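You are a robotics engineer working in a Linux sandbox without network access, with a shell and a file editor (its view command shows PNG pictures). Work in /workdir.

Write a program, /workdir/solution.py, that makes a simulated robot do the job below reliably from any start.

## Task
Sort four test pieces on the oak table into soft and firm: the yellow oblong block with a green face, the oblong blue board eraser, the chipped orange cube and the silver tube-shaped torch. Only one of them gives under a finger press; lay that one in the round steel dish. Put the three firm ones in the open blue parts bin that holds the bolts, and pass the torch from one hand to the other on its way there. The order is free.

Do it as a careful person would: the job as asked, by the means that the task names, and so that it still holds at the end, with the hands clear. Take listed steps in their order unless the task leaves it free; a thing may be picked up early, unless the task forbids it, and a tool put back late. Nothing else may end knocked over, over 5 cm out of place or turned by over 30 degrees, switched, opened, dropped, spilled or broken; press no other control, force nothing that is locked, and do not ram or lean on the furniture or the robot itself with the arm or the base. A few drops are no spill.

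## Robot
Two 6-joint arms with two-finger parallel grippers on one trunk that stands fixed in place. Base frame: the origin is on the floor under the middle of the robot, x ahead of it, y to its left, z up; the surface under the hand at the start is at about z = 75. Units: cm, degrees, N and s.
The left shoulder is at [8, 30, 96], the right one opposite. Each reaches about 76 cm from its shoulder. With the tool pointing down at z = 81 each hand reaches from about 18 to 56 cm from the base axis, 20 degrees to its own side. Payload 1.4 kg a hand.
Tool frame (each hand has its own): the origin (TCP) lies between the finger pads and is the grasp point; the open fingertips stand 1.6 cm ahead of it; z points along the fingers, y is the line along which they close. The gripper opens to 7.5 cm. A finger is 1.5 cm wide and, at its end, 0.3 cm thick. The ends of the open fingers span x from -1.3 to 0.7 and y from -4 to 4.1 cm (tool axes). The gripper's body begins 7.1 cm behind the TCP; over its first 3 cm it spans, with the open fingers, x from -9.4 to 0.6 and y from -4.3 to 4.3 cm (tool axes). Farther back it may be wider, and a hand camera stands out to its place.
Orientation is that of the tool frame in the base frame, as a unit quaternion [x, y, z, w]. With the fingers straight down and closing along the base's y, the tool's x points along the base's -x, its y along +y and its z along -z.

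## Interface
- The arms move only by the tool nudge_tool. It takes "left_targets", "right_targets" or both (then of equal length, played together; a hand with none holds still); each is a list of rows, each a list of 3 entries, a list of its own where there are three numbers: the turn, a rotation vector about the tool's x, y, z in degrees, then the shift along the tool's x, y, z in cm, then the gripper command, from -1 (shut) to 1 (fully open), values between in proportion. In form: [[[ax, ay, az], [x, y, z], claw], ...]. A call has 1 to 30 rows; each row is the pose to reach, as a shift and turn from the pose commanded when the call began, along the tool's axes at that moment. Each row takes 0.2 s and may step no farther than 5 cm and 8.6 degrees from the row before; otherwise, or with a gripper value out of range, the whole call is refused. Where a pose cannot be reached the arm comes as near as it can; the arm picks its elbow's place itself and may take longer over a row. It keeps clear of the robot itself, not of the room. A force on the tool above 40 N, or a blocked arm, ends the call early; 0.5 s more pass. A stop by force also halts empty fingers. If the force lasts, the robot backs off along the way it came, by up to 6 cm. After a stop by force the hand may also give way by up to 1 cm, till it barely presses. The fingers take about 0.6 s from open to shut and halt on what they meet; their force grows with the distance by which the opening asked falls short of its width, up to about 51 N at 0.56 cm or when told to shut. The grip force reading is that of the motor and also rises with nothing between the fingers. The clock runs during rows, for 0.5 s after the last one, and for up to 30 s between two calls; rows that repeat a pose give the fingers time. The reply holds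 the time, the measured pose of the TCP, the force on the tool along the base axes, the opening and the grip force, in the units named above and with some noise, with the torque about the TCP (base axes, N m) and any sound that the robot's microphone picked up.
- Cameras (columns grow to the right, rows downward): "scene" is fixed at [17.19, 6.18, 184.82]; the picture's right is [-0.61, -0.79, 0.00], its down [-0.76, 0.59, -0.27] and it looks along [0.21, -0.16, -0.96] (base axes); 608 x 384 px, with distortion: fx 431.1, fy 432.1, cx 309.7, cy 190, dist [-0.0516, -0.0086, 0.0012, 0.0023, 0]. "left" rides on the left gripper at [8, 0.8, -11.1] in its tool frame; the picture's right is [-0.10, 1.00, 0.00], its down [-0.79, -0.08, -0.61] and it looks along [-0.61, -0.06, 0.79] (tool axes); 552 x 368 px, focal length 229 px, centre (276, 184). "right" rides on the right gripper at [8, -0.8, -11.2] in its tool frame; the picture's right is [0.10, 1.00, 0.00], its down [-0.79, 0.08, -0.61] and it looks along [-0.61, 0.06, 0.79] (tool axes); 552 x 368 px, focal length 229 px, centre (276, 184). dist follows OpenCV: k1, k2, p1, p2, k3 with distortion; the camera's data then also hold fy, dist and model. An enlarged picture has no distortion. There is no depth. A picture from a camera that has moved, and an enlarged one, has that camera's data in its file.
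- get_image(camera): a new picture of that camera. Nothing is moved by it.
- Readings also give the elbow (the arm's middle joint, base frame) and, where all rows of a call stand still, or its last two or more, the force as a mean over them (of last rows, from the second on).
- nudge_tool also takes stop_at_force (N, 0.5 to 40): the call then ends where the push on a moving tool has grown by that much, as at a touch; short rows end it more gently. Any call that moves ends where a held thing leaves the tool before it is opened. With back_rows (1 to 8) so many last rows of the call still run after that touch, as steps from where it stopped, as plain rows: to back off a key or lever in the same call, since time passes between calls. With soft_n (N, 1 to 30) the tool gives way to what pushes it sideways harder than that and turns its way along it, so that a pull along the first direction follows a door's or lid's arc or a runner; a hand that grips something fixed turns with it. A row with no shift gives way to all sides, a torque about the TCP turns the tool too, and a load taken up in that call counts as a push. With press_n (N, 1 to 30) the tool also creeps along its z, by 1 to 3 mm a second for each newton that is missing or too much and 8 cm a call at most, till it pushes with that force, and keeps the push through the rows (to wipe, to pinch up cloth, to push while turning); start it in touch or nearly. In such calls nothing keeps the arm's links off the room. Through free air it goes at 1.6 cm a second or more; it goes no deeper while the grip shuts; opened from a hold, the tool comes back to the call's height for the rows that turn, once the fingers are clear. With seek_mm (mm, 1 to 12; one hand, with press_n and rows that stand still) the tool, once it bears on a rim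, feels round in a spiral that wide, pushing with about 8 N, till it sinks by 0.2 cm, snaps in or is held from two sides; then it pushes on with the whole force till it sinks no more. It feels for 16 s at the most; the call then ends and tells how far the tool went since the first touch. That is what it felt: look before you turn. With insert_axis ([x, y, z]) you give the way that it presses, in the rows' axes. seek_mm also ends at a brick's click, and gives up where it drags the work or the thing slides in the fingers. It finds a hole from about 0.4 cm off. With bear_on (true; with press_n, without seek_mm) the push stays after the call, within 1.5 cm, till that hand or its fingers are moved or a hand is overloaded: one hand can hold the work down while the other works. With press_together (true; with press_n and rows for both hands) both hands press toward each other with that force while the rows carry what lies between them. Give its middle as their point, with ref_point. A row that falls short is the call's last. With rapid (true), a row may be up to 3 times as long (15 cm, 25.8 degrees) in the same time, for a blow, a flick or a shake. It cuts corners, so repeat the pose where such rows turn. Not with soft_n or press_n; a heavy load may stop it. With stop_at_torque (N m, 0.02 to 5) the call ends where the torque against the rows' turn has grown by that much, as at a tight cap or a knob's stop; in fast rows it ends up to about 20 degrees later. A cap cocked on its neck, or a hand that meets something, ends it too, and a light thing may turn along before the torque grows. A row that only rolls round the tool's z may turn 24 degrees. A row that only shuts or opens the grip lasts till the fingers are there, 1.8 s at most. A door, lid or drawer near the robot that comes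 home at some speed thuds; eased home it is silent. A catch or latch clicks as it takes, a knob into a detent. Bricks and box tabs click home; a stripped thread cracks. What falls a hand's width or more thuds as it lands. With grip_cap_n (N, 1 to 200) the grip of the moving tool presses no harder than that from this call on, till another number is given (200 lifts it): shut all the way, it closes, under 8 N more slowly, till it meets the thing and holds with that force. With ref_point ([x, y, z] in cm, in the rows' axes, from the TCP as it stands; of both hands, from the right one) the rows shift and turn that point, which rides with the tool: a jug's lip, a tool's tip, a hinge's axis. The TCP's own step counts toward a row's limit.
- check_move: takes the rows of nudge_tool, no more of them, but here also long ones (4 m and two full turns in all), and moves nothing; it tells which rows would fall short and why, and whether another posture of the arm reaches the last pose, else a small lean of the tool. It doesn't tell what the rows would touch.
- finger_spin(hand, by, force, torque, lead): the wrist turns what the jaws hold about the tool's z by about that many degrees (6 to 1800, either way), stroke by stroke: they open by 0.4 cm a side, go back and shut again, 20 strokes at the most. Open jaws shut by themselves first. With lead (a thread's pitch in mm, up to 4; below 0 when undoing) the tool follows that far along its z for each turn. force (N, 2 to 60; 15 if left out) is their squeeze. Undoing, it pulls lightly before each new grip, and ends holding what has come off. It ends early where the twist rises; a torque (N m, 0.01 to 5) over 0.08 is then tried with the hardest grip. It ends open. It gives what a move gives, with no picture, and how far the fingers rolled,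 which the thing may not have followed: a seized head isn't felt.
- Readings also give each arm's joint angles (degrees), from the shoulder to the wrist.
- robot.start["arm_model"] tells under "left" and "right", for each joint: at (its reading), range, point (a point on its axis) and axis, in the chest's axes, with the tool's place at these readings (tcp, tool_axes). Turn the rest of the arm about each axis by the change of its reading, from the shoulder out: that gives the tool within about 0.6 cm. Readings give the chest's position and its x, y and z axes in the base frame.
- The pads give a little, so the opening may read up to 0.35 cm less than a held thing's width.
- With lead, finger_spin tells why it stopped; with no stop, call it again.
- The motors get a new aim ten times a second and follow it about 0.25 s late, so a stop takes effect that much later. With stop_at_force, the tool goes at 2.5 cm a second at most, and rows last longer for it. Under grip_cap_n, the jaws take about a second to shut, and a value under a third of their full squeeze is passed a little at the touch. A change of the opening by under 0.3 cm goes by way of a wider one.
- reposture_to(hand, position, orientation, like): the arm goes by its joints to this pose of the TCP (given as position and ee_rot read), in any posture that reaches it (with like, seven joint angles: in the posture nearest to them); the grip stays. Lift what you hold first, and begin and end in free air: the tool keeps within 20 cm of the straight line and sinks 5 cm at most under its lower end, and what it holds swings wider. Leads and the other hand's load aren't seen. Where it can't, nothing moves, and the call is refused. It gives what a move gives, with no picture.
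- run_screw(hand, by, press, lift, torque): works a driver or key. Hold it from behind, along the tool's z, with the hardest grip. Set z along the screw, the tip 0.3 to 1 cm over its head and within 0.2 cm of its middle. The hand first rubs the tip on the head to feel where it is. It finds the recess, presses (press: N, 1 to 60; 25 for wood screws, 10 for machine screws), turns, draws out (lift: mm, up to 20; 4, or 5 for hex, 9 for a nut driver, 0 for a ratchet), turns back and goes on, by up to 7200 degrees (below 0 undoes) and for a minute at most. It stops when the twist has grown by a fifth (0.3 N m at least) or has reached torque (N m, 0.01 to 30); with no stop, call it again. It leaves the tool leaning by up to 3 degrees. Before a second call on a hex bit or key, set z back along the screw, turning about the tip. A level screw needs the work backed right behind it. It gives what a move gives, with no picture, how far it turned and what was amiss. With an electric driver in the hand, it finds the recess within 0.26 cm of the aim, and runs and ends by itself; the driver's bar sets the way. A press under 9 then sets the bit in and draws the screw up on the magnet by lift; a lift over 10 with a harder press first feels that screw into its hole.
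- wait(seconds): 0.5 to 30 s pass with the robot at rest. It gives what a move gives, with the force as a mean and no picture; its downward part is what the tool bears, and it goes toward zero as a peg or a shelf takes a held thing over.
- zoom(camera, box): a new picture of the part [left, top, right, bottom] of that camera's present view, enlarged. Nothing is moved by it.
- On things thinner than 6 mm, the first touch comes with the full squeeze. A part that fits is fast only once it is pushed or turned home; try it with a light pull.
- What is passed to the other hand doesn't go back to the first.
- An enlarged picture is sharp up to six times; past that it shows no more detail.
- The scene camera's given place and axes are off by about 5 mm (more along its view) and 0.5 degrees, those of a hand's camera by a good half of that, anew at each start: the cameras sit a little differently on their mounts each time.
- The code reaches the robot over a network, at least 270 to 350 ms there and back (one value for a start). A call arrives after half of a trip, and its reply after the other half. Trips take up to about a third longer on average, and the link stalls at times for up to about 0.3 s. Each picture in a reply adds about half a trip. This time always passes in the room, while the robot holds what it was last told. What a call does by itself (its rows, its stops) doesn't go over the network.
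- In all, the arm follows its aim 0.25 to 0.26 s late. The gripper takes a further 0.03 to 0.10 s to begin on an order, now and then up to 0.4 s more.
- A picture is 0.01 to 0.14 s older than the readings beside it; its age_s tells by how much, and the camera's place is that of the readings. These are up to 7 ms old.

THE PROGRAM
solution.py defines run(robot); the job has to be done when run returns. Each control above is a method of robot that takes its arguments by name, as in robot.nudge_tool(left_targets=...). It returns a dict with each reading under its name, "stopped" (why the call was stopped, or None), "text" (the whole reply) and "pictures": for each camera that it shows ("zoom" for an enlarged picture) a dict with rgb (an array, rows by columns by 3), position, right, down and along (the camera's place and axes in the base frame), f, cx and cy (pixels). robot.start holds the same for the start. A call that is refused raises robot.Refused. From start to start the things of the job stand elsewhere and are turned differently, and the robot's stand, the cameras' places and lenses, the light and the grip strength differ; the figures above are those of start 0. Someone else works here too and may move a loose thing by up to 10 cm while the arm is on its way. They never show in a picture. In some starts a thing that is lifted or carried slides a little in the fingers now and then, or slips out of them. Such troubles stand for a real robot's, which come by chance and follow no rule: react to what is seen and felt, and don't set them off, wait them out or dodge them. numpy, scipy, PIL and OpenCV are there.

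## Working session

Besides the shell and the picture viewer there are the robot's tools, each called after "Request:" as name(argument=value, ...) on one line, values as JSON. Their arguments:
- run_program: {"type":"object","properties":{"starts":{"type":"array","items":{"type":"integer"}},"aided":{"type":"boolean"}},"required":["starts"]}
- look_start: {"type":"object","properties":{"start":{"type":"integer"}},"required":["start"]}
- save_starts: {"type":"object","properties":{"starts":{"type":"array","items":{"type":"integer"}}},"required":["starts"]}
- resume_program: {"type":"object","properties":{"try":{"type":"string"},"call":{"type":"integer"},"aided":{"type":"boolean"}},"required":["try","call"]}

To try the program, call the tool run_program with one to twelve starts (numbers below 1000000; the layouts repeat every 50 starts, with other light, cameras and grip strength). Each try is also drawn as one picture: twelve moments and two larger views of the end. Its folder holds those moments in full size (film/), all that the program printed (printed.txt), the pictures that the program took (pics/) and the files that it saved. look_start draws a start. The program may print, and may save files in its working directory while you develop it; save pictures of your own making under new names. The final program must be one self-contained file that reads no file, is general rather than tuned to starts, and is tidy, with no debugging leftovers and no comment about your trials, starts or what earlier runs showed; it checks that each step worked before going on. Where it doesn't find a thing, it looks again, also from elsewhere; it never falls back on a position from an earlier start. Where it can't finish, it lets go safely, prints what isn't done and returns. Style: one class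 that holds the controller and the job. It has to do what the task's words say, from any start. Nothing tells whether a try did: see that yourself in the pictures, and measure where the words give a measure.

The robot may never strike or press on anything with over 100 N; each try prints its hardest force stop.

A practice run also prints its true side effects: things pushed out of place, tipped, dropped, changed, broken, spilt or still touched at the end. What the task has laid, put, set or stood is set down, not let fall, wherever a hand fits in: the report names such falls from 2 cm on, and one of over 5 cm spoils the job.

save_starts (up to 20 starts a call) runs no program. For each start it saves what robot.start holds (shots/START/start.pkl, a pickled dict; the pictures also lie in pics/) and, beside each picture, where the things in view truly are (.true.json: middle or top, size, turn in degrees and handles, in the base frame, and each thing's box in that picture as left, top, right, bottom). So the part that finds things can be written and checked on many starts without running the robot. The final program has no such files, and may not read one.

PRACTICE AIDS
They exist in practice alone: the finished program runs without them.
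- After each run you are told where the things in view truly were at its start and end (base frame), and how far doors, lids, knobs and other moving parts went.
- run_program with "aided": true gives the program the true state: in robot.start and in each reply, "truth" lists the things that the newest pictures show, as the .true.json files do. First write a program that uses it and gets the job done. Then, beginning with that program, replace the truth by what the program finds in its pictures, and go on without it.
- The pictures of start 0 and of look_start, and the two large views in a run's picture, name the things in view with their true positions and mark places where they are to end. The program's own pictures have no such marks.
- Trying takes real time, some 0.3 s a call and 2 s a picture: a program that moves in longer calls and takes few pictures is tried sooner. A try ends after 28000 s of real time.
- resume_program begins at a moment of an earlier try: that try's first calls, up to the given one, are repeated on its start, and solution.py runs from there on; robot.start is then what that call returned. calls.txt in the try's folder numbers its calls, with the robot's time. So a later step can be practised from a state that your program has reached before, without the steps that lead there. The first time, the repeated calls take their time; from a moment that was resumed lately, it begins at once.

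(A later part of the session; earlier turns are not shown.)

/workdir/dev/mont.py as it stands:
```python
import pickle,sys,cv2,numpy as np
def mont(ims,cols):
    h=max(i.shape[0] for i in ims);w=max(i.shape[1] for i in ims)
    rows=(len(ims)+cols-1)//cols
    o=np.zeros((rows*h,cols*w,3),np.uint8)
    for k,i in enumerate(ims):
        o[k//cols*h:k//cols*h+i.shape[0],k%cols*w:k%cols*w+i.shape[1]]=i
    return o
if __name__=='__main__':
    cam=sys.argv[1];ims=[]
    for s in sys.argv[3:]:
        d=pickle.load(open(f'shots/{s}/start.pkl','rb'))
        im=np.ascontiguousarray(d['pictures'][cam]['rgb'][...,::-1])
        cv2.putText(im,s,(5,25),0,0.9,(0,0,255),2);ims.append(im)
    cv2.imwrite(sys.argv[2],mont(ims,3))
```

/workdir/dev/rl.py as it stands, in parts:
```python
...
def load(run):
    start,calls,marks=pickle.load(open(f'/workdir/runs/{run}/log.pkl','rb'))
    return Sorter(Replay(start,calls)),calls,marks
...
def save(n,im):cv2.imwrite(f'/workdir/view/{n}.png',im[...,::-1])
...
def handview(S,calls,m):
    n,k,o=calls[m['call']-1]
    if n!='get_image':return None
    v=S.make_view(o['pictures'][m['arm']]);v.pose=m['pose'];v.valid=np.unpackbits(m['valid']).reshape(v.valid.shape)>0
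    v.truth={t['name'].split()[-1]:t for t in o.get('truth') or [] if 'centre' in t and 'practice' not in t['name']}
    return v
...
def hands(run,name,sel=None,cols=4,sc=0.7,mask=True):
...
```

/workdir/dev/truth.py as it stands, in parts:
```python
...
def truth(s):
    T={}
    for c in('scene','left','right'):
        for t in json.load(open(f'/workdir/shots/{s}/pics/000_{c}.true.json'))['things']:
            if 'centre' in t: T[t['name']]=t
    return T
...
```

Request:
run_program(starts=[0,2,3,4,5,6], aided=true)

```text
start 0: the program ran to its end; ended at 170 s after 91 calls; force stops 0; side effects: torch is still touched; picture: runs/008_start0/film.png
truly, at the start (base frame, cm): sponge middle [30.0, -25.4, 76.6]; parts dish top [56.2, -29.0, 76.4], turned 110.0 degrees; torch middle [48.1, 24.4, 77.2], turned 147.0 degrees; blue parts bin top [55.0, 3.0, 75.2], turned -90.0 degrees; board eraser middle [32.8, -1.0, 76.5], turned -142.0 degrees; chipped orange cube middle [26.5, -10.5, 76.5], turned -11.0 degrees; hex key middle [54.5, 39.0, 75.2], turned -86.0 degrees; turntable power switch middle [35.2, -50.0, 82.3], turned to 0.0 degrees (shut 0.0, open 60.0); steel parts dish middle [56.2, -29.0, 77.1], turned 110.0 degrees; green practice cube middle [54.3, 49.7, 76.8], turned -88.0 degrees; bolt middle [50.4, 3.0, 76.2], turned -90.0 degrees; bolt middle [53.6, 3.0, 76.2], turned -90.0 degrees; blue parts bin middle [55.0, 3.0, 79.5], turned -90.0 degrees; blue practice cube middle [54.3, 53.5, 76.8], turned -90.0 degrees; turntable mode switch middle [35.2, -55.5, 82.3], turned to 0.0 degrees (shut 0.0, open 60.0); bolt middle [56.8, 3.0, 76.2], turned -90.0 degrees
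truly, at the end (base frame, cm): sponge middle [56.3, -29.2, 78.0]; parts dish top [56.2, -29.0, 76.4], turned 110.0 degrees; torch middle [35.3, -0.2, 87.8], turned 14.0 degrees; blue parts bin top [55.0, 2.9, 75.2], turned -90.0 degrees; board eraser middle [32.8, -1.0, 76.5], turned -142.0 degrees; chipped orange cube middle [48.2, 2.3, 76.8], turned 90.0 degrees; bolt middle [50.4, 3.0, 76.2], turned -90.0 degrees; bolt middle [53.6, 3.0, 76.2], turned -90.0 degrees; blue parts bin middle [55.0, 2.9, 79.5], turned -90.0 degrees; bolt middle [56.8, 3.0, 76.2], turned -90.0 degrees; bolt middle [60.0, 3.0, 76.2], turned -90.0 degrees; steel parts dish middle [56.2, -29.0, 77.1], turned 110.0 degrees; hex key middle [54.5, 39.0, 75.2], turned -86.0 degrees
truly, parts that move: turntable power switch turns from 0 (shut) to 60 (open) degrees: 0 at the start, 0 to 0 on the way, 0 at the end; turntable mode switch turns from 0 (shut) to 60 (open) degrees: 0 at the start, 0 to 0 on the way, 0 at the end; turntable speed switch turns from 0 (shut) to 60 (open) degrees: 0 at the start, 0 to 0 on the way, 0 at the end; turntable reset button slides from 0 (shut) to 3 (open) mm: -0 at the start, -0 to -0 on the way, -0 at the end; turntable start button slides from 0 (shut) to 3 (open) mm: -0 at the start, -0 to -0 on the way, -0 at the end; turntable disc turns from 0 (shut) to 360 (open) degrees: 0 at the start, 0 to 0 on the way, 0 at the end
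the other hand did not get hold of the torch

start 2: the program ran to its end; ended at 328 s after 166 calls; force stops 0; side effects: none; picture: runs/008_start2/film.png
truly, at the start (base frame, cm): sponge middle [34.5, -13.1, 76.6]; parts dish top [72.4, -12.8, 76.4], turned 116.0 degrees; torch middle [37.7, 27.6, 77.2], turned 36.0 degrees; blue parts bin top [60.0, 8.0, 75.2], turned -90.0 degrees; board eraser middle [44.2, 2.8, 76.5], turned -86.0 degrees; chipped orange cube middle [37.4, 2.7, 76.5], turned 46.0 degrees; bolt middle [55.4, 8.0, 76.2], turned -90.0 degrees; bolt middle [58.6, 8.0, 76.2], turned -90.0 degrees; blue parts bin middle [60.0, 8.0, 79.5], turned -90.0 degrees; turntable power switch middle [40.2, -45.0, 82.3], turned to 0.0 degrees (shut 0.0, open 60.0); bolt middle [61.8, 8.0, 76.2], turned -90.0 degrees
truly, at the end (base frame, cm): sponge middle [73.3, -12.5, 78.0]; parts dish top [72.4, -12.8, 76.4], turned 116.0 degrees; torch middle [61.3, 12.9, 77.0], turned -2.0 degrees; blue parts bin top [60.1, 8.3, 75.2], turned -91.0 degrees; board eraser middle [62.5, 5.7, 77.8], turned 1.0 degrees; chipped orange cube middle [53.3, 7.5, 76.8], turned 89.0 degrees; turntable speed switch middle [40.2, -56.0, 82.3], turned to 0.0 degrees (shut 0.0, open 60.0); turntable mode switch middle [40.2, -50.5, 82.3], turned to 0.0 degrees (shut 0.0, open 60.0); turntable reset button middle [40.2, -61.5, 81.7], slid to -0.0 (shut 0.0, open 0.3); turntable power switch middle [40.2, -45.0, 82.3], turned to 0.0 degrees (shut 0.0, open 60.0); turntable start button middle [40.2, -67.0, 81.7], slid to -0.0 (shut 0.0, open 0.3); turntable disc middle [54.5, -56.0, 82.2], turned to 0.0 degrees (shut 0.0, open 360.0)
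truly, parts that move: turntable power switch turns from 0 (shut) to 60 (open) degrees: 0 at the start, 0 to 0 on the way, 0 at the end; turntable speed switch turns from 0 (shut) to 60 (open) degrees: 0 at the start, 0 to 0 on the way, 0 at the end; turntable mode switch turns from 0 (shut) to 60 (open) degrees: 0 at the start, 0 to 0 on the way, 0 at the end; turntable reset button slides from 0 (shut) to 3 (open) mm: -0 at the start, -0 to -0 on the way, -0 at the end; turntable start button slides from 0 (shut) to 3 (open) mm: -0 at the start, -0 to -0 on the way, -0 at the end; turntable disc turns from 0 (shut) to 360 (open) degrees: 0 at the start, 0 to 0 on the way, 0 at the end; laptop lid turns from 0 (shut) to 113 (open) degrees: 113.1 at the start, 113.1 to 113.1 on the way, 113.1 at the end; laptop enter key slides from 0 (shut) to 1 (open) mm: -0 at the start, -0 to -0 on the way, -0 at the end
the cube is not where it was

start 3: the program ran to its end; ended at 115 s after 63 calls; force stops 0; side effects: reject cube is still touched; picture: runs/008_start3/film.png
truly, at the start (base frame, cm): sponge middle [32.0, -11.6, 76.6]; parts dish top [59.7, -22.2, 76.4], turned -63.0 degrees; torch middle [49.0, 29.4, 77.2], turned -1.0 degrees; blue parts bin top [55.0, 3.0, 75.2], turned -90.0 degrees; board eraser middle [35.3, 14.0, 76.5], turned -135.0 degrees; chipped orange cube middle [43.9, -7.8, 76.5], turned -165.0 degrees; turntable power switch middle [35.2, -50.0, 82.3], turned to 0.0 degrees (shut 0.0, open 60.0); steel parts dish middle [59.7, -22.2, 77.1], turned -63.0 degrees; turntable mode switch middle [35.2, -55.5, 82.3], turned to 0.0 degrees (shut 0.0, open 60.0); turntable speed switch middle [35.2, -61.0, 82.3],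 turned to 0.0 degrees (shut 0.0, open 60.0); turntable disc middle [49.5, -61.0, 82.2], turned to 0.0 degrees (shut 0.0, open 360.0); bolt middle [50.4, 3.0, 76.2], turned -90.0 degrees; turntable reset button middle [35.2, -66.5, 81.7], slid to -0.0 (shut 0.0, open 0.3); blue parts bin middle [55.0, 3.0, 79.5], turned -90.0 degrees; bolt middle [53.6, 3.0, 76.2], turned -90.0 degrees; bolt middle [56.8, 3.0, 76.2], turned -90.0 degrees
truly, at the end (base frame, cm): sponge middle [60.4, -22.2, 78.0]; parts dish top [59.7, -22.2, 76.4], turned -63.0 degrees; torch middle [49.0, 29.4, 77.2], turned -1.0 degrees; blue parts bin top [55.1, 3.0, 75.2], turned -90.0 degrees; board eraser middle [35.3, 14.0, 76.5], turned -135.0 degrees; chipped orange cube middle [48.9, 4.2, 77.4], turned 90.0 degrees; bolt middle [51.1, 3.1, 76.2], turned -99.0 degrees; bolt middle [53.7, 3.0, 76.2], turned -90.0 degrees; blue parts bin middle [55.1, 3.0, 79.5], turned -90.0 degrees; bolt middle [56.9, 3.0, 76.2], turned -90.0 degrees; bolt middle [60.1, 3.0, 76.2], turned -90.0 degrees; steel parts dish middle [59.7, -22.2, 77.1], turned -63.0 degrees; hex key middle [54.5, 39.0, 75.2], turned -86.0 degrees; blue practice cube middle [54.3, 53.5, 76.8], turned -90.0 degrees; red practice cube middle [54.3, 57.3, 76.8], turned -92.0 degrees; green practice cube middle [54.3, 49.7, 76.8], turned -88.0 degrees
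truly, parts that move: turntable power switch turns from 0 (shut) to 60 (open) degrees: 0 at the start, 0 to 0 on the way, 0 at the end; turntable mode switch turns from 0 (shut) to 60 (open) degrees: 0 at the start, 0 to 0 on the way, 0 at the end; turntable speed switch turns from 0 (shut) to 60 (open) degrees: 0 at the start, 0 to 0 on the way, 0 at the end; turntable disc turns from 0 (shut) to 360 (open) degrees: 0 at the start, 0 to 0 on the way, 0 at the end; turntable reset button slides from 0 (shut) to 3 (open) mm: -0 at the start, -0 to -0 on the way, -0 at the end; laptop lid turns from 0 (shut) to 113 (open) degrees: 113.1 at the start, 113.1 to 113.1 on the way, 113.1 at the end; laptop enter key slides from 0 (shut) to 1 (open) mm: -0 at the start, -0 to -0 on the way, -0 at the end
right hand: it fell short

start 4: the program ran to its end; ended at 181 s after 91 calls; force stops 0; side effects: torch is still touched; picture: runs/008_start4/film.png
truly, at the start (base frame, cm): sponge middle [33.9, -16.8, 76.6]; parts dish top [52.0, -23.7, 76.4], turned -81.0 degrees; torch middle [43.2, 22.4, 77.2], turned 85.0 degrees; blue parts bin top [50.0, -2.0, 75.2], turned -90.0 degrees; board eraser middle [27.5, 14.6, 76.5], turned 109.0 degrees; chipped orange cube middle [21.7, -14.8, 76.5], turned -121.0 degrees; hex key middle [49.5, 34.0, 75.2], turned -86.0 degrees; bolt middle [45.4, -2.0, 76.2], turned -90.0 degrees; green practice cube middle [49.3, 44.7, 76.8], turned -88.0 degrees; blue parts bin middle [50.0, -2.0, 79.5], turned -90.0 degrees; bolt middle [48.6, -2.0, 76.2], turned -90.0 degrees; steel parts dish middle [52.0, -23.7, 77.1], turned -81.0 degrees; blue practice cube middle [49.3, 48.5, 76.8], turned -90.0 degrees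; bolt middle [51.8, -2.0, 76.2], turned -90.0 degrees; cube tray middle [51.2, 48.5, 75.8], turned -90.0 degrees; red practice cube middle [49.3, 52.3, 76.8], turned -92.0 degrees
truly, at the end (base frame, cm): sponge middle [52.1, -23.8, 78.0]; parts dish top [52.0, -23.7, 76.4], turned -81.0 degrees; torch middle [32.5, 4.7, 85.0], turned 166.0 degrees; blue parts bin top [50.0, -2.1, 75.2], turned -90.0 degrees; board eraser middle [27.5, 14.6, 76.5], turned 109.0 degrees; chipped orange cube middle [43.4, -3.0, 76.8], turned -89.0 degrees; bolt middle [45.5, -2.1, 76.2], turned -89.0 degrees; bolt middle [48.6, -2.1, 76.2], turned -90.0 degrees; blue parts bin middle [50.0, -2.1, 79.5], turned -90.0 degrees; bolt middle [51.8, -2.1, 76.2], turned -90.0 degrees; bolt middle [55.0, -2.1, 76.2], turned -90.0 degrees; hex key middle [49.5, 34.0, 75.2], turned -86.0 degrees; steel parts dish middle [52.0, -23.7, 77.1], turned -81.0 degrees
truly, parts that move: turntable power switch turns from 0 (shut) to 60 (open) degrees: 0 at the start, 0 to 0 on the way, 0 at the end; turntable mode switch turns from 0 (shut) to 60 (open) degrees: 0 at the start, 0 to 0 on the way, 0 at the end; turntable speed switch turns from 0 (shut) to 60 (open) degrees: 0 at the start, 0 to 0 on the way, 0 at the end; turntable reset button slides from 0 (shut) to 3 (open) mm: -0 at the start, -0 to -0 on the way, -0 at the end; turntable start button slides from 0 (shut) to 3 (open) mm: -0 at the start, -0 to -0 on the way, -0 at the end; turntable disc turns from 0 (shut) to 360 (open) degrees: 0 at the start, 0 to 0 on the way, 0 at the end; laptop enter key slides from 0 (shut) to 1 (open) mm: -0 at the start, -0 to -0 on the way, -0 at the end; mouse wheel turns from 0 (shut) to 360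 (open) degrees: -0 at the start, -0 to -0 on the way, -0 at the end
the other hand did not get hold of the torch

start 5: the program ran to its end; ended at 273 s after 153 calls; force stops 0; side effects: none; picture: runs/008_start5/film.png
truly, at the start (base frame, cm): sponge middle [35.6, -9.8, 76.6]; parts dish top [53.1, -23.6, 76.4], turned -93.0 degrees; torch middle [48.3, 28.4, 77.2], turned -104.0 degrees; blue parts bin top [60.0, 8.0, 75.2], turned -90.0 degrees; board eraser middle [33.6, 9.5, 76.5], turned -117.0 degrees; chipped orange cube middle [53.8, -3.4, 76.5], turned -120.0 degrees; turntable power switch middle [40.2, -45.0, 82.3], turned to 0.0 degrees (shut 0.0, open 60.0); steel parts dish middle [53.1, -23.6, 77.1], turned -93.0 degrees; turntable mode switch middle [40.2, -50.5, 82.3], turned to 0.0 degrees (shut 0.0, open 60.0); turntable speed switch middle [40.2, -56.0, 82.3], turned to 0.0 degrees (shut 0.0, open 60.0); turntable disc middle [54.5, -56.0, 82.2], turned to 0.0 degrees (shut 0.0, open 360.0); turntable reset button middle [40.2, -61.5, 81.7], slid to -0.0 (shut 0.0, open 0.3); turntable start button middle [40.2, -67.0, 81.7], slid to -0.0 (shut 0.0, open 0.3); bolt middle [55.4, 8.0, 76.2], turned -90.0 degrees; bolt middle [58.6, 8.0, 76.2], turned -90.0 degrees; blue parts bin middle [60.0, 8.0, 79.5], turned -90.0 degrees
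truly, at the end (base frame, cm): sponge middle [53.1, -23.4, 78.0]; parts dish top [53.1, -23.6, 76.4], turned -93.0 degrees; torch middle [61.3, 12.2, 77.1], turned -174.0 degrees; blue parts bin top [60.0, 8.0, 75.2], turned -90.0 degrees; board eraser middle [33.6, 9.5, 76.5], turned -117.0 degrees; chipped orange cube middle [51.8, 7.6, 76.8], turned 90.0 degrees; turntable speed switch middle [40.2, -56.0, 82.3], turned to 0.0 degrees (shut 0.0, open 60.0); turntable mode switch middle [40.2, -50.5, 82.3], turned to 0.0 degrees (shut 0.0, open 60.0); turntable reset button middle [40.2, -61.5, 81.7], slid to -0.0 (shut 0.0, open 0.3); turntable power switch middle [40.2, -45.0, 82.3], turned to 0.0 degrees (shut 0.0, open 60.0); turntable start button middle [40.2, -67.0, 81.7], slid to -0.0 (shut 0.0, open 0.3); turntable disc middle [54.5, -56.0, 82.2], turned to 0.0 degrees (shut 0.0, open 360.0)
truly, parts that move: turntable power switch turns from 0 (shut) to 60 (open) degrees: 0 at the start, 0 to 0 on the way, 0 at the end; turntable mode switch turns from 0 (shut) to 60 (open) degrees: 0 at the start, 0 to 0 on the way, 0 at the end; turntable speed switch turns from 0 (shut) to 60 (open) degrees: 0 at the start, 0 to 0 on the way, 0 at the end; turntable disc turns from 0 (shut) to 360 (open) degrees: 0 at the start, 0 to 0 on the way, 0 at the end; turntable reset button slides from 0 (shut) to 3 (open) mm: -0 at the start, -0 to -0 on the way, -0 at the end; turntable start button slides from 0 (shut) to 3 (open) mm: -0 at the start, -0 to -0 on the way, -0 at the end; top pedestal drawer slides from 0 (shut) to 455 (open) mm: 0 at the start, 0 to 0 on the way, 0 at the end; laptop lid turns from 0 (shut) to 113 (open) degrees: 113.1 at the start,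 113.1 to 113.1 on the way, 113.1 at the end
no way to take the eraser
no way to take the eraser
no way to take the eraser
no way to take the eraser
no way to take the eraser

start 6: the program ran to its end; ended at 182 s after 96 calls; force stops 0; side effects: torch is still touched; picture: runs/008_start6/film.png
truly, at the start (base frame, cm): sponge middle [47.2, -26.4, 76.6]; parts dish top [66.4, -25.3, 76.4], turned -107.0 degrees; torch middle [42.4, 12.1, 77.2], turned -21.0 degrees; blue parts bin top [60.0, -2.0, 75.2], turned -90.0 degrees; board eraser middle [37.5, -0.1, 76.5], turned 52.0 degrees; chipped orange cube middle [42.1, -13.5, 76.5], turned 48.0 degrees; turntable power switch middle [40.2, -55.0, 82.3], turned to 0.0 degrees (shut 0.0, open 60.0); hex key middle [59.5, 34.0, 75.2], turned -86.0 degrees; green practice cube middle [59.3, 44.7, 76.8], turned -88.0 degrees; bolt middle [55.4, -2.0, 76.2], turned -90.0 degrees; turntable mode switch middle [40.2, -60.5, 82.3], turned to 0.0 degrees (shut 0.0, open 60.0); blue practice cube middle [59.3, 48.5, 76.8], turned -90.0 degrees; steel parts dish middle [66.4, -25.3, 77.1], turned -107.0 degrees; bolt middle [58.6, -2.0, 76.2], turned -90.0 degrees; blue parts bin middle [60.0, -2.0, 79.5], turned -90.0 degrees
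truly, at the end (base frame, cm): sponge middle [66.7, -25.2, 78.0]; parts dish top [66.4, -25.3, 76.4], turned -107.0 degrees; torch middle [42.9, -1.3, 92.0], turned 15.0 degrees; blue parts bin top [60.0, -2.0, 75.2], turned -90.0 degrees; board eraser middle [37.5, -0.1, 76.5], turned 52.0 degrees; chipped orange cube middle [53.8, -3.3, 76.8], turned 1.0 degrees; bolt middle [55.7, -2.0, 76.2], turned -84.0 degrees; bolt middle [58.6, -2.0, 76.2], turned -90.0 degrees; blue parts bin middle [60.0, -2.0, 79.5], turned -90.0 degrees; bolt middle [61.8, -2.0, 76.2], turned -90.0 degrees; bolt middle [65.0, -2.0, 76.2], turned -90.0 degrees; steel parts dish middle [66.4, -25.3, 77.1], turned -107.0 degrees; hex key middle [59.5, 34.0, 75.2], turned -86.0 degrees
truly, parts that move: turntable power switch turns from 0 (shut) to 60 (open) degrees: 0 at the start, 0 to 0 on the way, 0 at the end; turntable mode switch turns from 0 (shut) to 60 (open) degrees: 0 at the start, 0 to 0 on the way, 0 at the end; turntable speed switch turns from 0 (shut) to 60 (open) degrees: 0 at the start, 0 to 0 on the way, 0 at the end; turntable reset button slides from 0 (shut) to 3 (open) mm: -0 at the start, -0 to -0 on the way, -0 at the end; turntable start button slides from 0 (shut) to 3 (open) mm: -0 at the start, -0 to -0 on the way, -0 at the end; turntable disc turns from 0 (shut) to 360 (open) degrees: 0 at the start, 0 to 0 on the way, 0 at the end; laptop enter key slides from 0 (shut) to 1 (open) mm: -0 at the start, -0 to -0 on the way, -0 at the end; laptop lid turns from 0 (shut) to 113 (open) degrees: 113.1 at the start, 113.1 to 113.1 on the way, 113.1 at the end
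the cube is not where it was
the other hand did not get hold of the torch
```

```bash
cd /workdir; cat > dev/L <<'E'
#!/bin/bash
# L run from to
awk -v a=$2 -v b=${3:-9999} '$1>=a && $1<=b' /workdir/runs/$1/log.txt | sed 's/  */ /g; s/\[ /[/g; s/ \]/]/g; s/None None//' | cut -c1-200
E
chmod +x dev/L; for r in 0 2 3 4 5 6; do echo == $r; grep -E "INHAND|EXTRA|STOPPED|PRINT|real" runs/008_start$r/log.txt | sed 's/  */ /g' | cut -c1-200; done; dev/L 008_start0 83;  dev/L 008_start4 87; dev/L 008_start6 92; dev/L 008_start3 52
```

```text
== 0
 16 30.7 INHAND r [ 0.69 -0.15 0.93] [0.23 0. 0.75] 3.43
 25 45.9 INHAND r [0.37 0.03 0.58] [0.23 0. 0.75] 3.43
 46 84.8 INHAND l [0.88 0.74 0.55] [0.04 0. 0.44] 2.92
 48 90.8 INHAND l [0.2 0.29 0.43] [0.04 0. 0.44] 2.92
 75 139.1 INHAND l [ 2.47 0.25 -0.54] [ 3.4 -0. -0.72] 2.92
 80 150.6 INHAND l [ 2.93 -0.53 -0.46] [ 3.4 -0. -0.72] 2.92
 91 170.0 PRINT the other hand did not get hold of the torch
 91 170.0 real 295
== 2
 17 35.3 INHAND r [1.03 0.02 1.66] [0.67 0. 0.52] 2.81
 18 40.1 INHAND r [ 1.63 -0.59 2.39] [0.67 0. 0.52] 2.81
 25 51.1 INHAND r [ 1.4 -0.61 1.99] [0.67 0. 0.52] 2.83
 41 83.0 PRINT the cube is not where it was
 63 125.4 INHAND l [ 0.42 -0.2 0.17] [0.05 0. 0.42] 2.93
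 92 181.5 INHAND l [ 0.96 0.06 -0.29] [ 1.01 0. -0.15] 2.93
 96 190.1 INHAND l [ 0.82 -0.16 -0.82] [ 1.01 0. -0.15] 2.93
110 216.5 INHAND r [-2.78 -0.12 1.57] [-2.63 -0. 2.19] 2.87
113 228.6 INHAND r [-2.42 -1.04 2.77] [-2.63 -0. 2.19] 2.85
144 288.9 INHAND l [ 0.82 -0.19 0.36] [0.25 0. 0.51] 4.9
166 325.9 real 479
== 3
 16 30.3 INHAND r [ 1.56 -1.23 0.64] [1.38 0. 0.3 ] 3.72
 18 35.5 INHAND r [ 3.95 -0.13 1.24] [1.38 0. 0.3 ] 3.72
 21 38.2 INHAND r [ 3.58 -0.03 0.64] [1.38 0. 0.3 ] 3.72
 22 40.2 INHAND r [ 2.42 -0.17 0.41] [1.38 0. 0.3 ] 3.72
 50 91.5 INHAND r [ 1.61 -0.07 -0.39] [0.37 0. 0.18] 2.9
 51 93.3 INHAND r [2.97 0.09 1.37] [0.37 0. 0.18] 2.88
 52 98.6 INHAND r [ 2.28 -1.53 2.33] [0.37 0. 0.18] 2.88
 63 114.8 INHAND r [ 1.97 -1.19 2.02] [0.37 0. 0.18] 2.88
 63 114.8 PRINT right hand: it fell short
 63 114.8 real 213
== 4
 16 31.7 INHAND r [0.33 0.22 1.02] [0.06 0. 0.76] 3.64
 18 36.6 INHAND r [-0.02 -0.21 1.1 ] [0.06 0. 0.76] 3.64
 26 49.3 INHAND r [-0.1 -0.24 0.64] [0.06 0. 0.76] 3.67
 45 87.5 INHAND r [0.2 0.24 0.57] [-0.11 0. 0.56] 2.91
 76 149.0 INHAND l [ 1.55 -0.02 -0.24] [ 3.39 -0. -0.72] 2.91
 83 161.1 INHAND l [ 2.03 0.01 -0.34] [ 3.39 -0. -0.72] 2.91
 91 180.9 PRINT the other hand did not get hold of the torch
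 91 180.9 real 307
== 5
 16 32.9 INHAND r [0.17 0.16 1.01] [0.11 0. 0.69] 3.6
 28 52.9 INHAND r [ 0.36 -0.06 0.45] [0.11 0. 0.69] 3.64
 52 97.3 INHAND r [0.77 0.13 0.11] [0.44 0. 0.57] 2.92
 54 103.2 INHAND r [ 0.94 -0.11 0.49] [0.44 0. 0.57] 2.92
 81 152.6 INHAND l [ 2.27 0.09 -0.81] [ 3.4 -0. -0.82] 2.93
 85 160.6 INHAND l [ 2.04 0.48 -0.61] [ 3.4 -0. -0.82] 2.93
 97 182.8 INHAND r [-1.17 0.83 0.41] [-0.55 0. 0.56] 3.31
100 194.2 INHAND r [-1.3 0.2 0.89] [-0.55 0. 0.56] 3.31
123 229.0 PRINT no way to take the eraser
130 237.5 PRINT no way to take the eraser
137 246.1 PRINT no way to take the eraser
144 254.9 PRINT no way to take the eraser
151 263.5 PRINT no way to take the eraser
153 272.5 real 440
== 6
 16 30.4 INHAND r [-0.13 -0.17 1.62] [-0.58 0. 1.33] 3.5
 18 36.0 INHAND r [-0.19 0.01 1.19] [-0.58 0. 1.33] 3.5
 36 66.8 PRINT the cube is not where it was
 54 99.9 INHAND r [0.34 0.03 0.51] [0.45 0. 0.64] 2.91
 81 153.8 INHAND l [-2.81 0.44 0.82] [-4.28 0. 1.43] 2.94
 85 161.8 INHAND l [-3.31 0.66 0.69] [-4.28 0. 1.43] 2.94
 96 182.1 PRINT the other hand did not get hold of the torch
 96 182.1 real 300
 84 154.6 settle l [32.68 -1.01 87.97] miss [-0. -0. -0.1 0.2 0. -0.1] lag [0.1 -0.4 1.7] n 2 Fz -2.9 [35.3, -0.2, 87.7] 14.0 75
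 85 159.4 travel r [36.27 -6.55 89.58] miss [0.3 -0.1 0.4 -0.1 -0.6 -0.5] lag [0. 0. 0.] n 1 Fz 2.4
 86 159.4 look r [-0.66 -0.26 -0.29 -1.04 -2.39 0.25] [37 45] [5, 4]
 87 161.6 settle r [36.27 -6.55 89.58] miss [-0.3 0. -0.3 -0.1 0.3 -0.3] lag [-0.3 0.1 -0.3] n 1 Fz 2.3
 88 164.0 glide r [36.95 0.21 87.9] miss [-0.5 -0.1 -0.2 0.2 0.7 0.5] lag [-0.3 0.1 -0.3] n 1 Fz 3.2
 89 165.4 settle r [36.95 0.21 87.9] miss [-0.1 0.1 -0.1 0.1 0.3 0.1] lag [0.1 0.2 -0.1] n 1 Fz 1.3
 90 168.5 squeeze r 14 4.28 13.8 [37.07 0.32 87.9] [35.3, -0.2, 87.8] 14.0 75
 91 170.0 squeeze r 200 4.25 49.1 [37.07 0.32 87.9] [35.3, -0.2, 87.8] 14.0 75
 91 170.0 PRINT the other hand did not get hold of the torch
 91 170.0 real 295
 88 174.0 settle r [31.76 -0.4 86.6] miss [-0.1 0. -0.2 -0.3 0. -0.] lag [0.1 0. -0.] n 2 Fz 0.5
 89 176.5 glide r [31.04 6.37 84.97] miss [0. -0.1 0. 0. 0.3 0.3] lag [0.1 0. -0.] n 1 Fz 5.4
 89 176.5 settle r [31.04 6.37 84.97] miss [0. -0.1 0. 0. 0.3 0.3] lag [0.1 0. -0.] n 0 Fz 5.4
 90 179.8 squeeze r 14 4.23 15.1 [31.16 6.31 85.06] [32.5, 4.7, 85.0] 166.0 59
 91 180.9 squeeze r 200 4.17 56.3 [31.16 6.32 85.05] [32.5, 4.7, 85.0] 166.0 59
 91 180.9 PRINT the other hand did not get hold of the torch
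 91 180.9 real 307
 92 173.9 settle r [43.31 -6.5 92.06] miss [-0.3 -0. -0. -0.1 0.1 0.4] lag [-0.2 0.1 -0.2] n 1 Fz 3.6
 93 176.4 glide r [45.11 0.27 92.07] miss [-0.3 -0.1 0.1 0. -0.5 0.3] lag [-0.2 0.1 -0.2] n 1 Fz 0.4
 94 177.8 settle r [45.11 0.27 92.07] miss [0.1 0. 0.1 0. -0.5 0.] lag [0. 0.2 -0.3] n 1 Fz 1.1
 95 181.1 squeeze r 14 4.22 15.0 [45.16 0.31 91.95] [42.9, -1.3, 92.0] 15.0 75
 96 182.1 squeeze r 200 4.16 55.1 [45.16 0.32 91.96] [42.9, -1.3, 92.0] 15.0 75
 96 182.1 PRINT the other hand did not get hold of the torch
 96 182.1 real 300
 52 98.6 INHAND r [2.28 -1.53 2.33] [0.37 0. 0.18] 2.88
 52 98.6 travel r [49.02 3.2 86.34] miss [0.3 0.4 1.4 0.9 -0.8 0.5] lag [0.2 0.3 0.6] n 1 Fz 1.4 [48.6, 3.3, 84.7] 90.0 35
 53 98.6 look r [0.04 -1.52 -0.73 -3.59 2.56 0.46] [31 42] [6, 4]
 55 101.1 settle r [49.02 3.2 86.34] miss [-0.1 0. 0.2 -0.2 -0.5 0.] lag [0. 0. -0.5] n 1 Fz 0.9 [48.3, 3.6, 84.0] 90.0 34
 56 103.2 glide r [49.02 3.2 82.34] miss [0.1 0.1 0.3 -0.1 -0.7 -0.] lag [0. 0. -0.5] n 1 Fz 1.3 [48.5, 3.7, 80.1] 90.0 34
 56 103.2 settle r [49.02 3.2 82.34] miss [0.1 0.1 0.3 -0.1 -0.7 -0.] lag [0. 0. -0.5] n 0 Fz 1.3 [48.5, 3.7, 80.1] 90.0 34
 57 105.0 glide r [49.02 3.2 78.84] miss [0.4 0.5 1.4 0.8 -1.3 0.1] lag [0. 0. -0.5] n 1 Fz 4.2 [48.8, 4.2, 77.7] 90.0 35
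 62 112.3 settle r [49.02 3.2 78.84] miss [0.3 0.4 0.9 0.8 -0.8 0.1] lag [-1.5 -2. -3.] n 5 Fz 7.5 [48.8, 4.2, 77.4] 90.0 35
 63 114.8 INHAND r [1.97 -1.19 2.02] [0.37 0. 0.18] 2.88
 63 114.8 PRINT right hand: it fell short
 63 114.8 real 213
```

```bash
cd /workdir; dev/L 008_start4 66 76 | grep -v -E "glide|settle"; echo; dev/L 008_start3 6 24| grep -v -E "glide|settle"; dev/L 008_start3 39 52
```

```text
 68 133.0 look l [0.91 0.07 -0.02 -0.1 -2.23 -0.99] [57 63] [3, 2]
 68 133.0 fit torch [0.36 -0.07 0. 0. 0. 0.5] [0.75]
 73 144.0 squeeze l 4 2.97 6.2 [44.05 20.9 77.08] [43.2, 22.4, 77.2] 86.0 0
 74 145.1 squeeze l 14 2.97 11.0 [44.05 20.9 77.08] [43.2, 22.4, 77.2] 86.0 0
 75 146.7 squeeze l 200 2.91 54.6 [44.05 20.9 77.08] [43.2, 22.4, 77.2] 86.0 0
 76 149.0 INHAND l [1.55 -0.02 -0.24] [3.39 -0. -0.72] 2.91

 6 7.0 look l [-0.26 0.37 0.74 0.77 0.92 -7.38] [131 145] [0, 1]
 6 7.0 look r [-0.94 -0.09 0.27 -0.55 1.38 0.42] [83 114] [1, 1]
 6 7.0 sponge [31.65 -11.65 76.6] 177 6.6 0.94 [32.0, -11.6, 76.6] 
 6 7.0 cube [43.8 -7.85 76.5] 14 3.0 0.79 [43.9, -7.8, 76.5] -165.0 0
 6 7.0 torch [49.1 29.35 77.2] 0 4.4 0.68 [49.0, 29.4, 77.2] -1.0 0
 6 7.0 eraser [35.05 14.1 76.5] 46 5.0 0.74 [35.3, 14.0, 76.5] -135.0 0
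 6 7.0 bin [55. 3.05 79.5] 0 14.0 0.9 [55.0, 3.0, 79.5] -90.0 0
 6 7.0 dish [59.5 -22.45 77.1] 2 14.8 0.77 [59.7, -22.2, 77.1] -63.0 0
 6 7.0 sort_piece sponge
 7 7.0 plan_carry sponge 1.4 right [1.3 0. 0.8] [0.34 0. -0.94]
 7 7.0 pick right sponge [1.3 0. 0.8]
 8 17.8 travel r [32.95 -11.72 85.4] miss [0.1 0.1 0.4 0.3 -0.2 0.2] lag [0. 0. 0.] n 1 Fz 1.9
 9 17.8 look r [-0.24 -1.18 -0.18 -3. 2.72 0.3] [132 148] [2, 2]
 9 17.8 fit sponge [0. 0. 0. 0. 0. -0.] [0.95]
 12 21.9 look r [-0.16 -1.25 -0.24 -3.11 2.55 0.35] [88 98] [3, 3]
 12 21.9 fit sponge [-0.1 0.04 0. 0. 0. -0.] [0.94]
 14 27.1 squeeze r 4 5.81 2.8 [32.95 -11.7 77.36] [32.0, -11.5, 76.6] 
 15 28.1 squeeze r 14 5.06 4.8 [32.94 -11.69 77.36] [32.0, -11.5, 76.6] 
 16 30.3 INHAND r [1.56 -1.23 0.64] [1.38 0. 0.3] 3.72
 17 31.8 lay right dish
 18 35.5 INHAND r [3.95 -0.13 1.24] [1.38 0. 0.3] 3.72
 18 35.5 travel r [60.66 -22.19 87.76] miss [0.1 0.3 0.5 0. -0.6 -0.2] lag [0.1 0.3 0.3] n 1 Fz -3.2 [57.9, -21.3, 85.7] 
 19 35.5 look r [-1.42 -0.59 -1.17 -1.4 4.83 0.46] [36 37] [3, 3]
 21 38.2 INHAND r [3.58 -0.03 0.64] [1.38 0. 0.3] 3.72
 22 40.2 INHAND r [2.42 -0.17 0.41] [1.38 0. 0.3] 3.72
 40 75.1 travel r [43.75 -7.85 85.2] miss [-0.1 -0.4 0.2 -0.4 -0.3 -0.3] lag [0. 0. 0.] n 2 Fz -1.0
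 41 75.1 look r [0.22 -1.03 -0.27 -1.71 3.54 0.35] [48 51] [5, 4]
 41 75.1 fit cube [0.11 0.02 0. 0. 0. 1.] [0.8]
 42 77.9 glide r [43.85 -7.8 81.] miss [0.2 -0.2 0.4 -0.2 -0.6 0.1] lag [0. 0. 0.] n 1 Fz 1.0
 43 79.4 settle r [43.85 -7.8 81.] miss [0.2 -0. 0.3 0.2 -0.6 -0.1] lag [-0.2 0.2 -0.4] n 1 Fz 1.5
 44 79.4 look r [0.21 -1.14 -0.29 -1.56 3.4 0.33] [50 52] [6, 4]
 44 79.4 fit cube [-0.08 0.08 0. 0. 0. -0.5] [0.8]
 45 81.4 settle r [43.75 -7.75 81.] miss [-0.1 0.2 -0.1 0.1 0.1 -0.2] lag [-0.3 0.2 -0.6] n 1 Fz 0.4
 46 83.6 glide r [43.75 -7.75 77.2] miss [0. 0.2 0. 0.1 -0.1 -0.1] lag [-0.3 0.2 -0.6] n 1 Fz 2.6
 46 83.6 settle r [43.75 -7.75 77.2] miss [0. 0.2 0. 0.1 -0.1 -0.1] lag [-0.3 0.2 -0.6] n 0 Fz 2.6
 47 86.6 squeeze r 4 3.0 3.9 [43.53 -7.66 76.86] [43.8, -7.8, 76.5] -164.0 0
 48 88.2 squeeze r 14 2.98 15.7 [43.66 -7.61 76.88] [44.0, -7.8, 76.5] -164.0 0
 49 89.3 squeeze r 200 2.93 57.8 [43.66 -7.62 76.88] [44.0, -7.8, 76.5] -164.0 0
 50 91.5 INHAND r [1.61 -0.07 -0.39] [0.37 0. 0.18] 2.9
 50 91.5 glide r [43.75 -7.75 82.2] miss [-0.7 -0.1 -1.5 -0.5 1.8 -0.1] lag [-0.3 0.2 -0.6] n 1 Fz -2.5 [43.4, -8.1, 80.2] -163.0 2
 51 93.3 INHAND r [2.97 0.09 1.37] [0.37 0. 0.18] 2.88
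 51 93.3 settle r [43.75 -7.75 82.2] miss [-0.2 0.1 -0.3 -0.2 0.9 -0.2] lag [0.2 0.3 0.6] n 1 Fz -2.7 [43.8, -7.7, 79.2] -162.0 43
 51 93.3 lay right bin
 52 98.6 INHAND r [2.28 -1.53 2.33] [0.37 0. 0.18] 2.88
 52 98.6 travel r [49.02 3.2 86.34] miss [0.3 0.4 1.4 0.9 -0.8 0.5] lag [0.2 0.3 0.6] n 1 Fz 1.4 [48.6, 3.3, 84.7] 90.0 35
```

```bash
cd /workdir; python3 - <<'E'
import sys;sys.path.insert(0,'/workdir/dev')
from rl import *
hands('008_start3','a',None,cols=4,sc=0.6)
E
```

```text
(no output)
```

View /workdir/view/a.png

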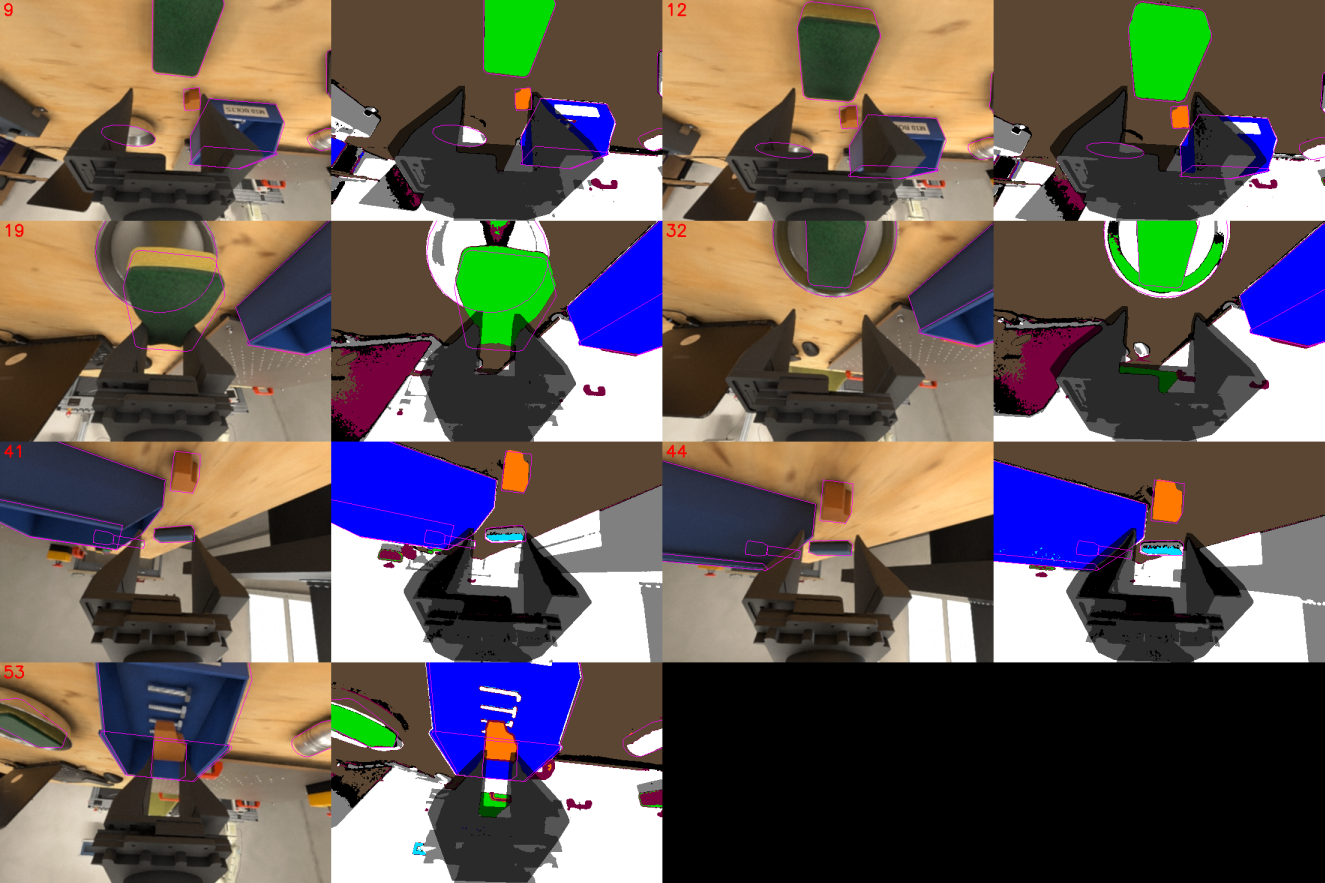

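```bash
cd /workdir; python3 - <<'E'
import sys;sys.path.insert(0,'/workdir/dev')
from rl import *
ims=[]
for r in('007_start1','008_start2','008_start5'):
    S,calls,marks=load(r)
    for m in marks:
        if m['name']=='torch' and m['caller']=='check_hold':
            v=handview(S,calls,m);ims.append(v.rgb)
            n,k,o=calls[m['call']]
            ims.append(o['pictures']['zoom']['rgb'][8:-8,28:-28])
save('a',cv2.resize(mont(ims,4),None,fx=.72,fy=.72,interpolation=cv2.INTER_AREA))
print(v.truth.get('torch'))
E
```

```text
{'name': 'torch', 'centre': [59.8, 11.1, 86.8], 'size': [16.7, 4.4, 4.4], 'yaw': -175.0, 'tilt': 115, 'foot_top_z': [83.2, 90.4], 'handles': [[62.2, 10.8, 87.1]]}
```

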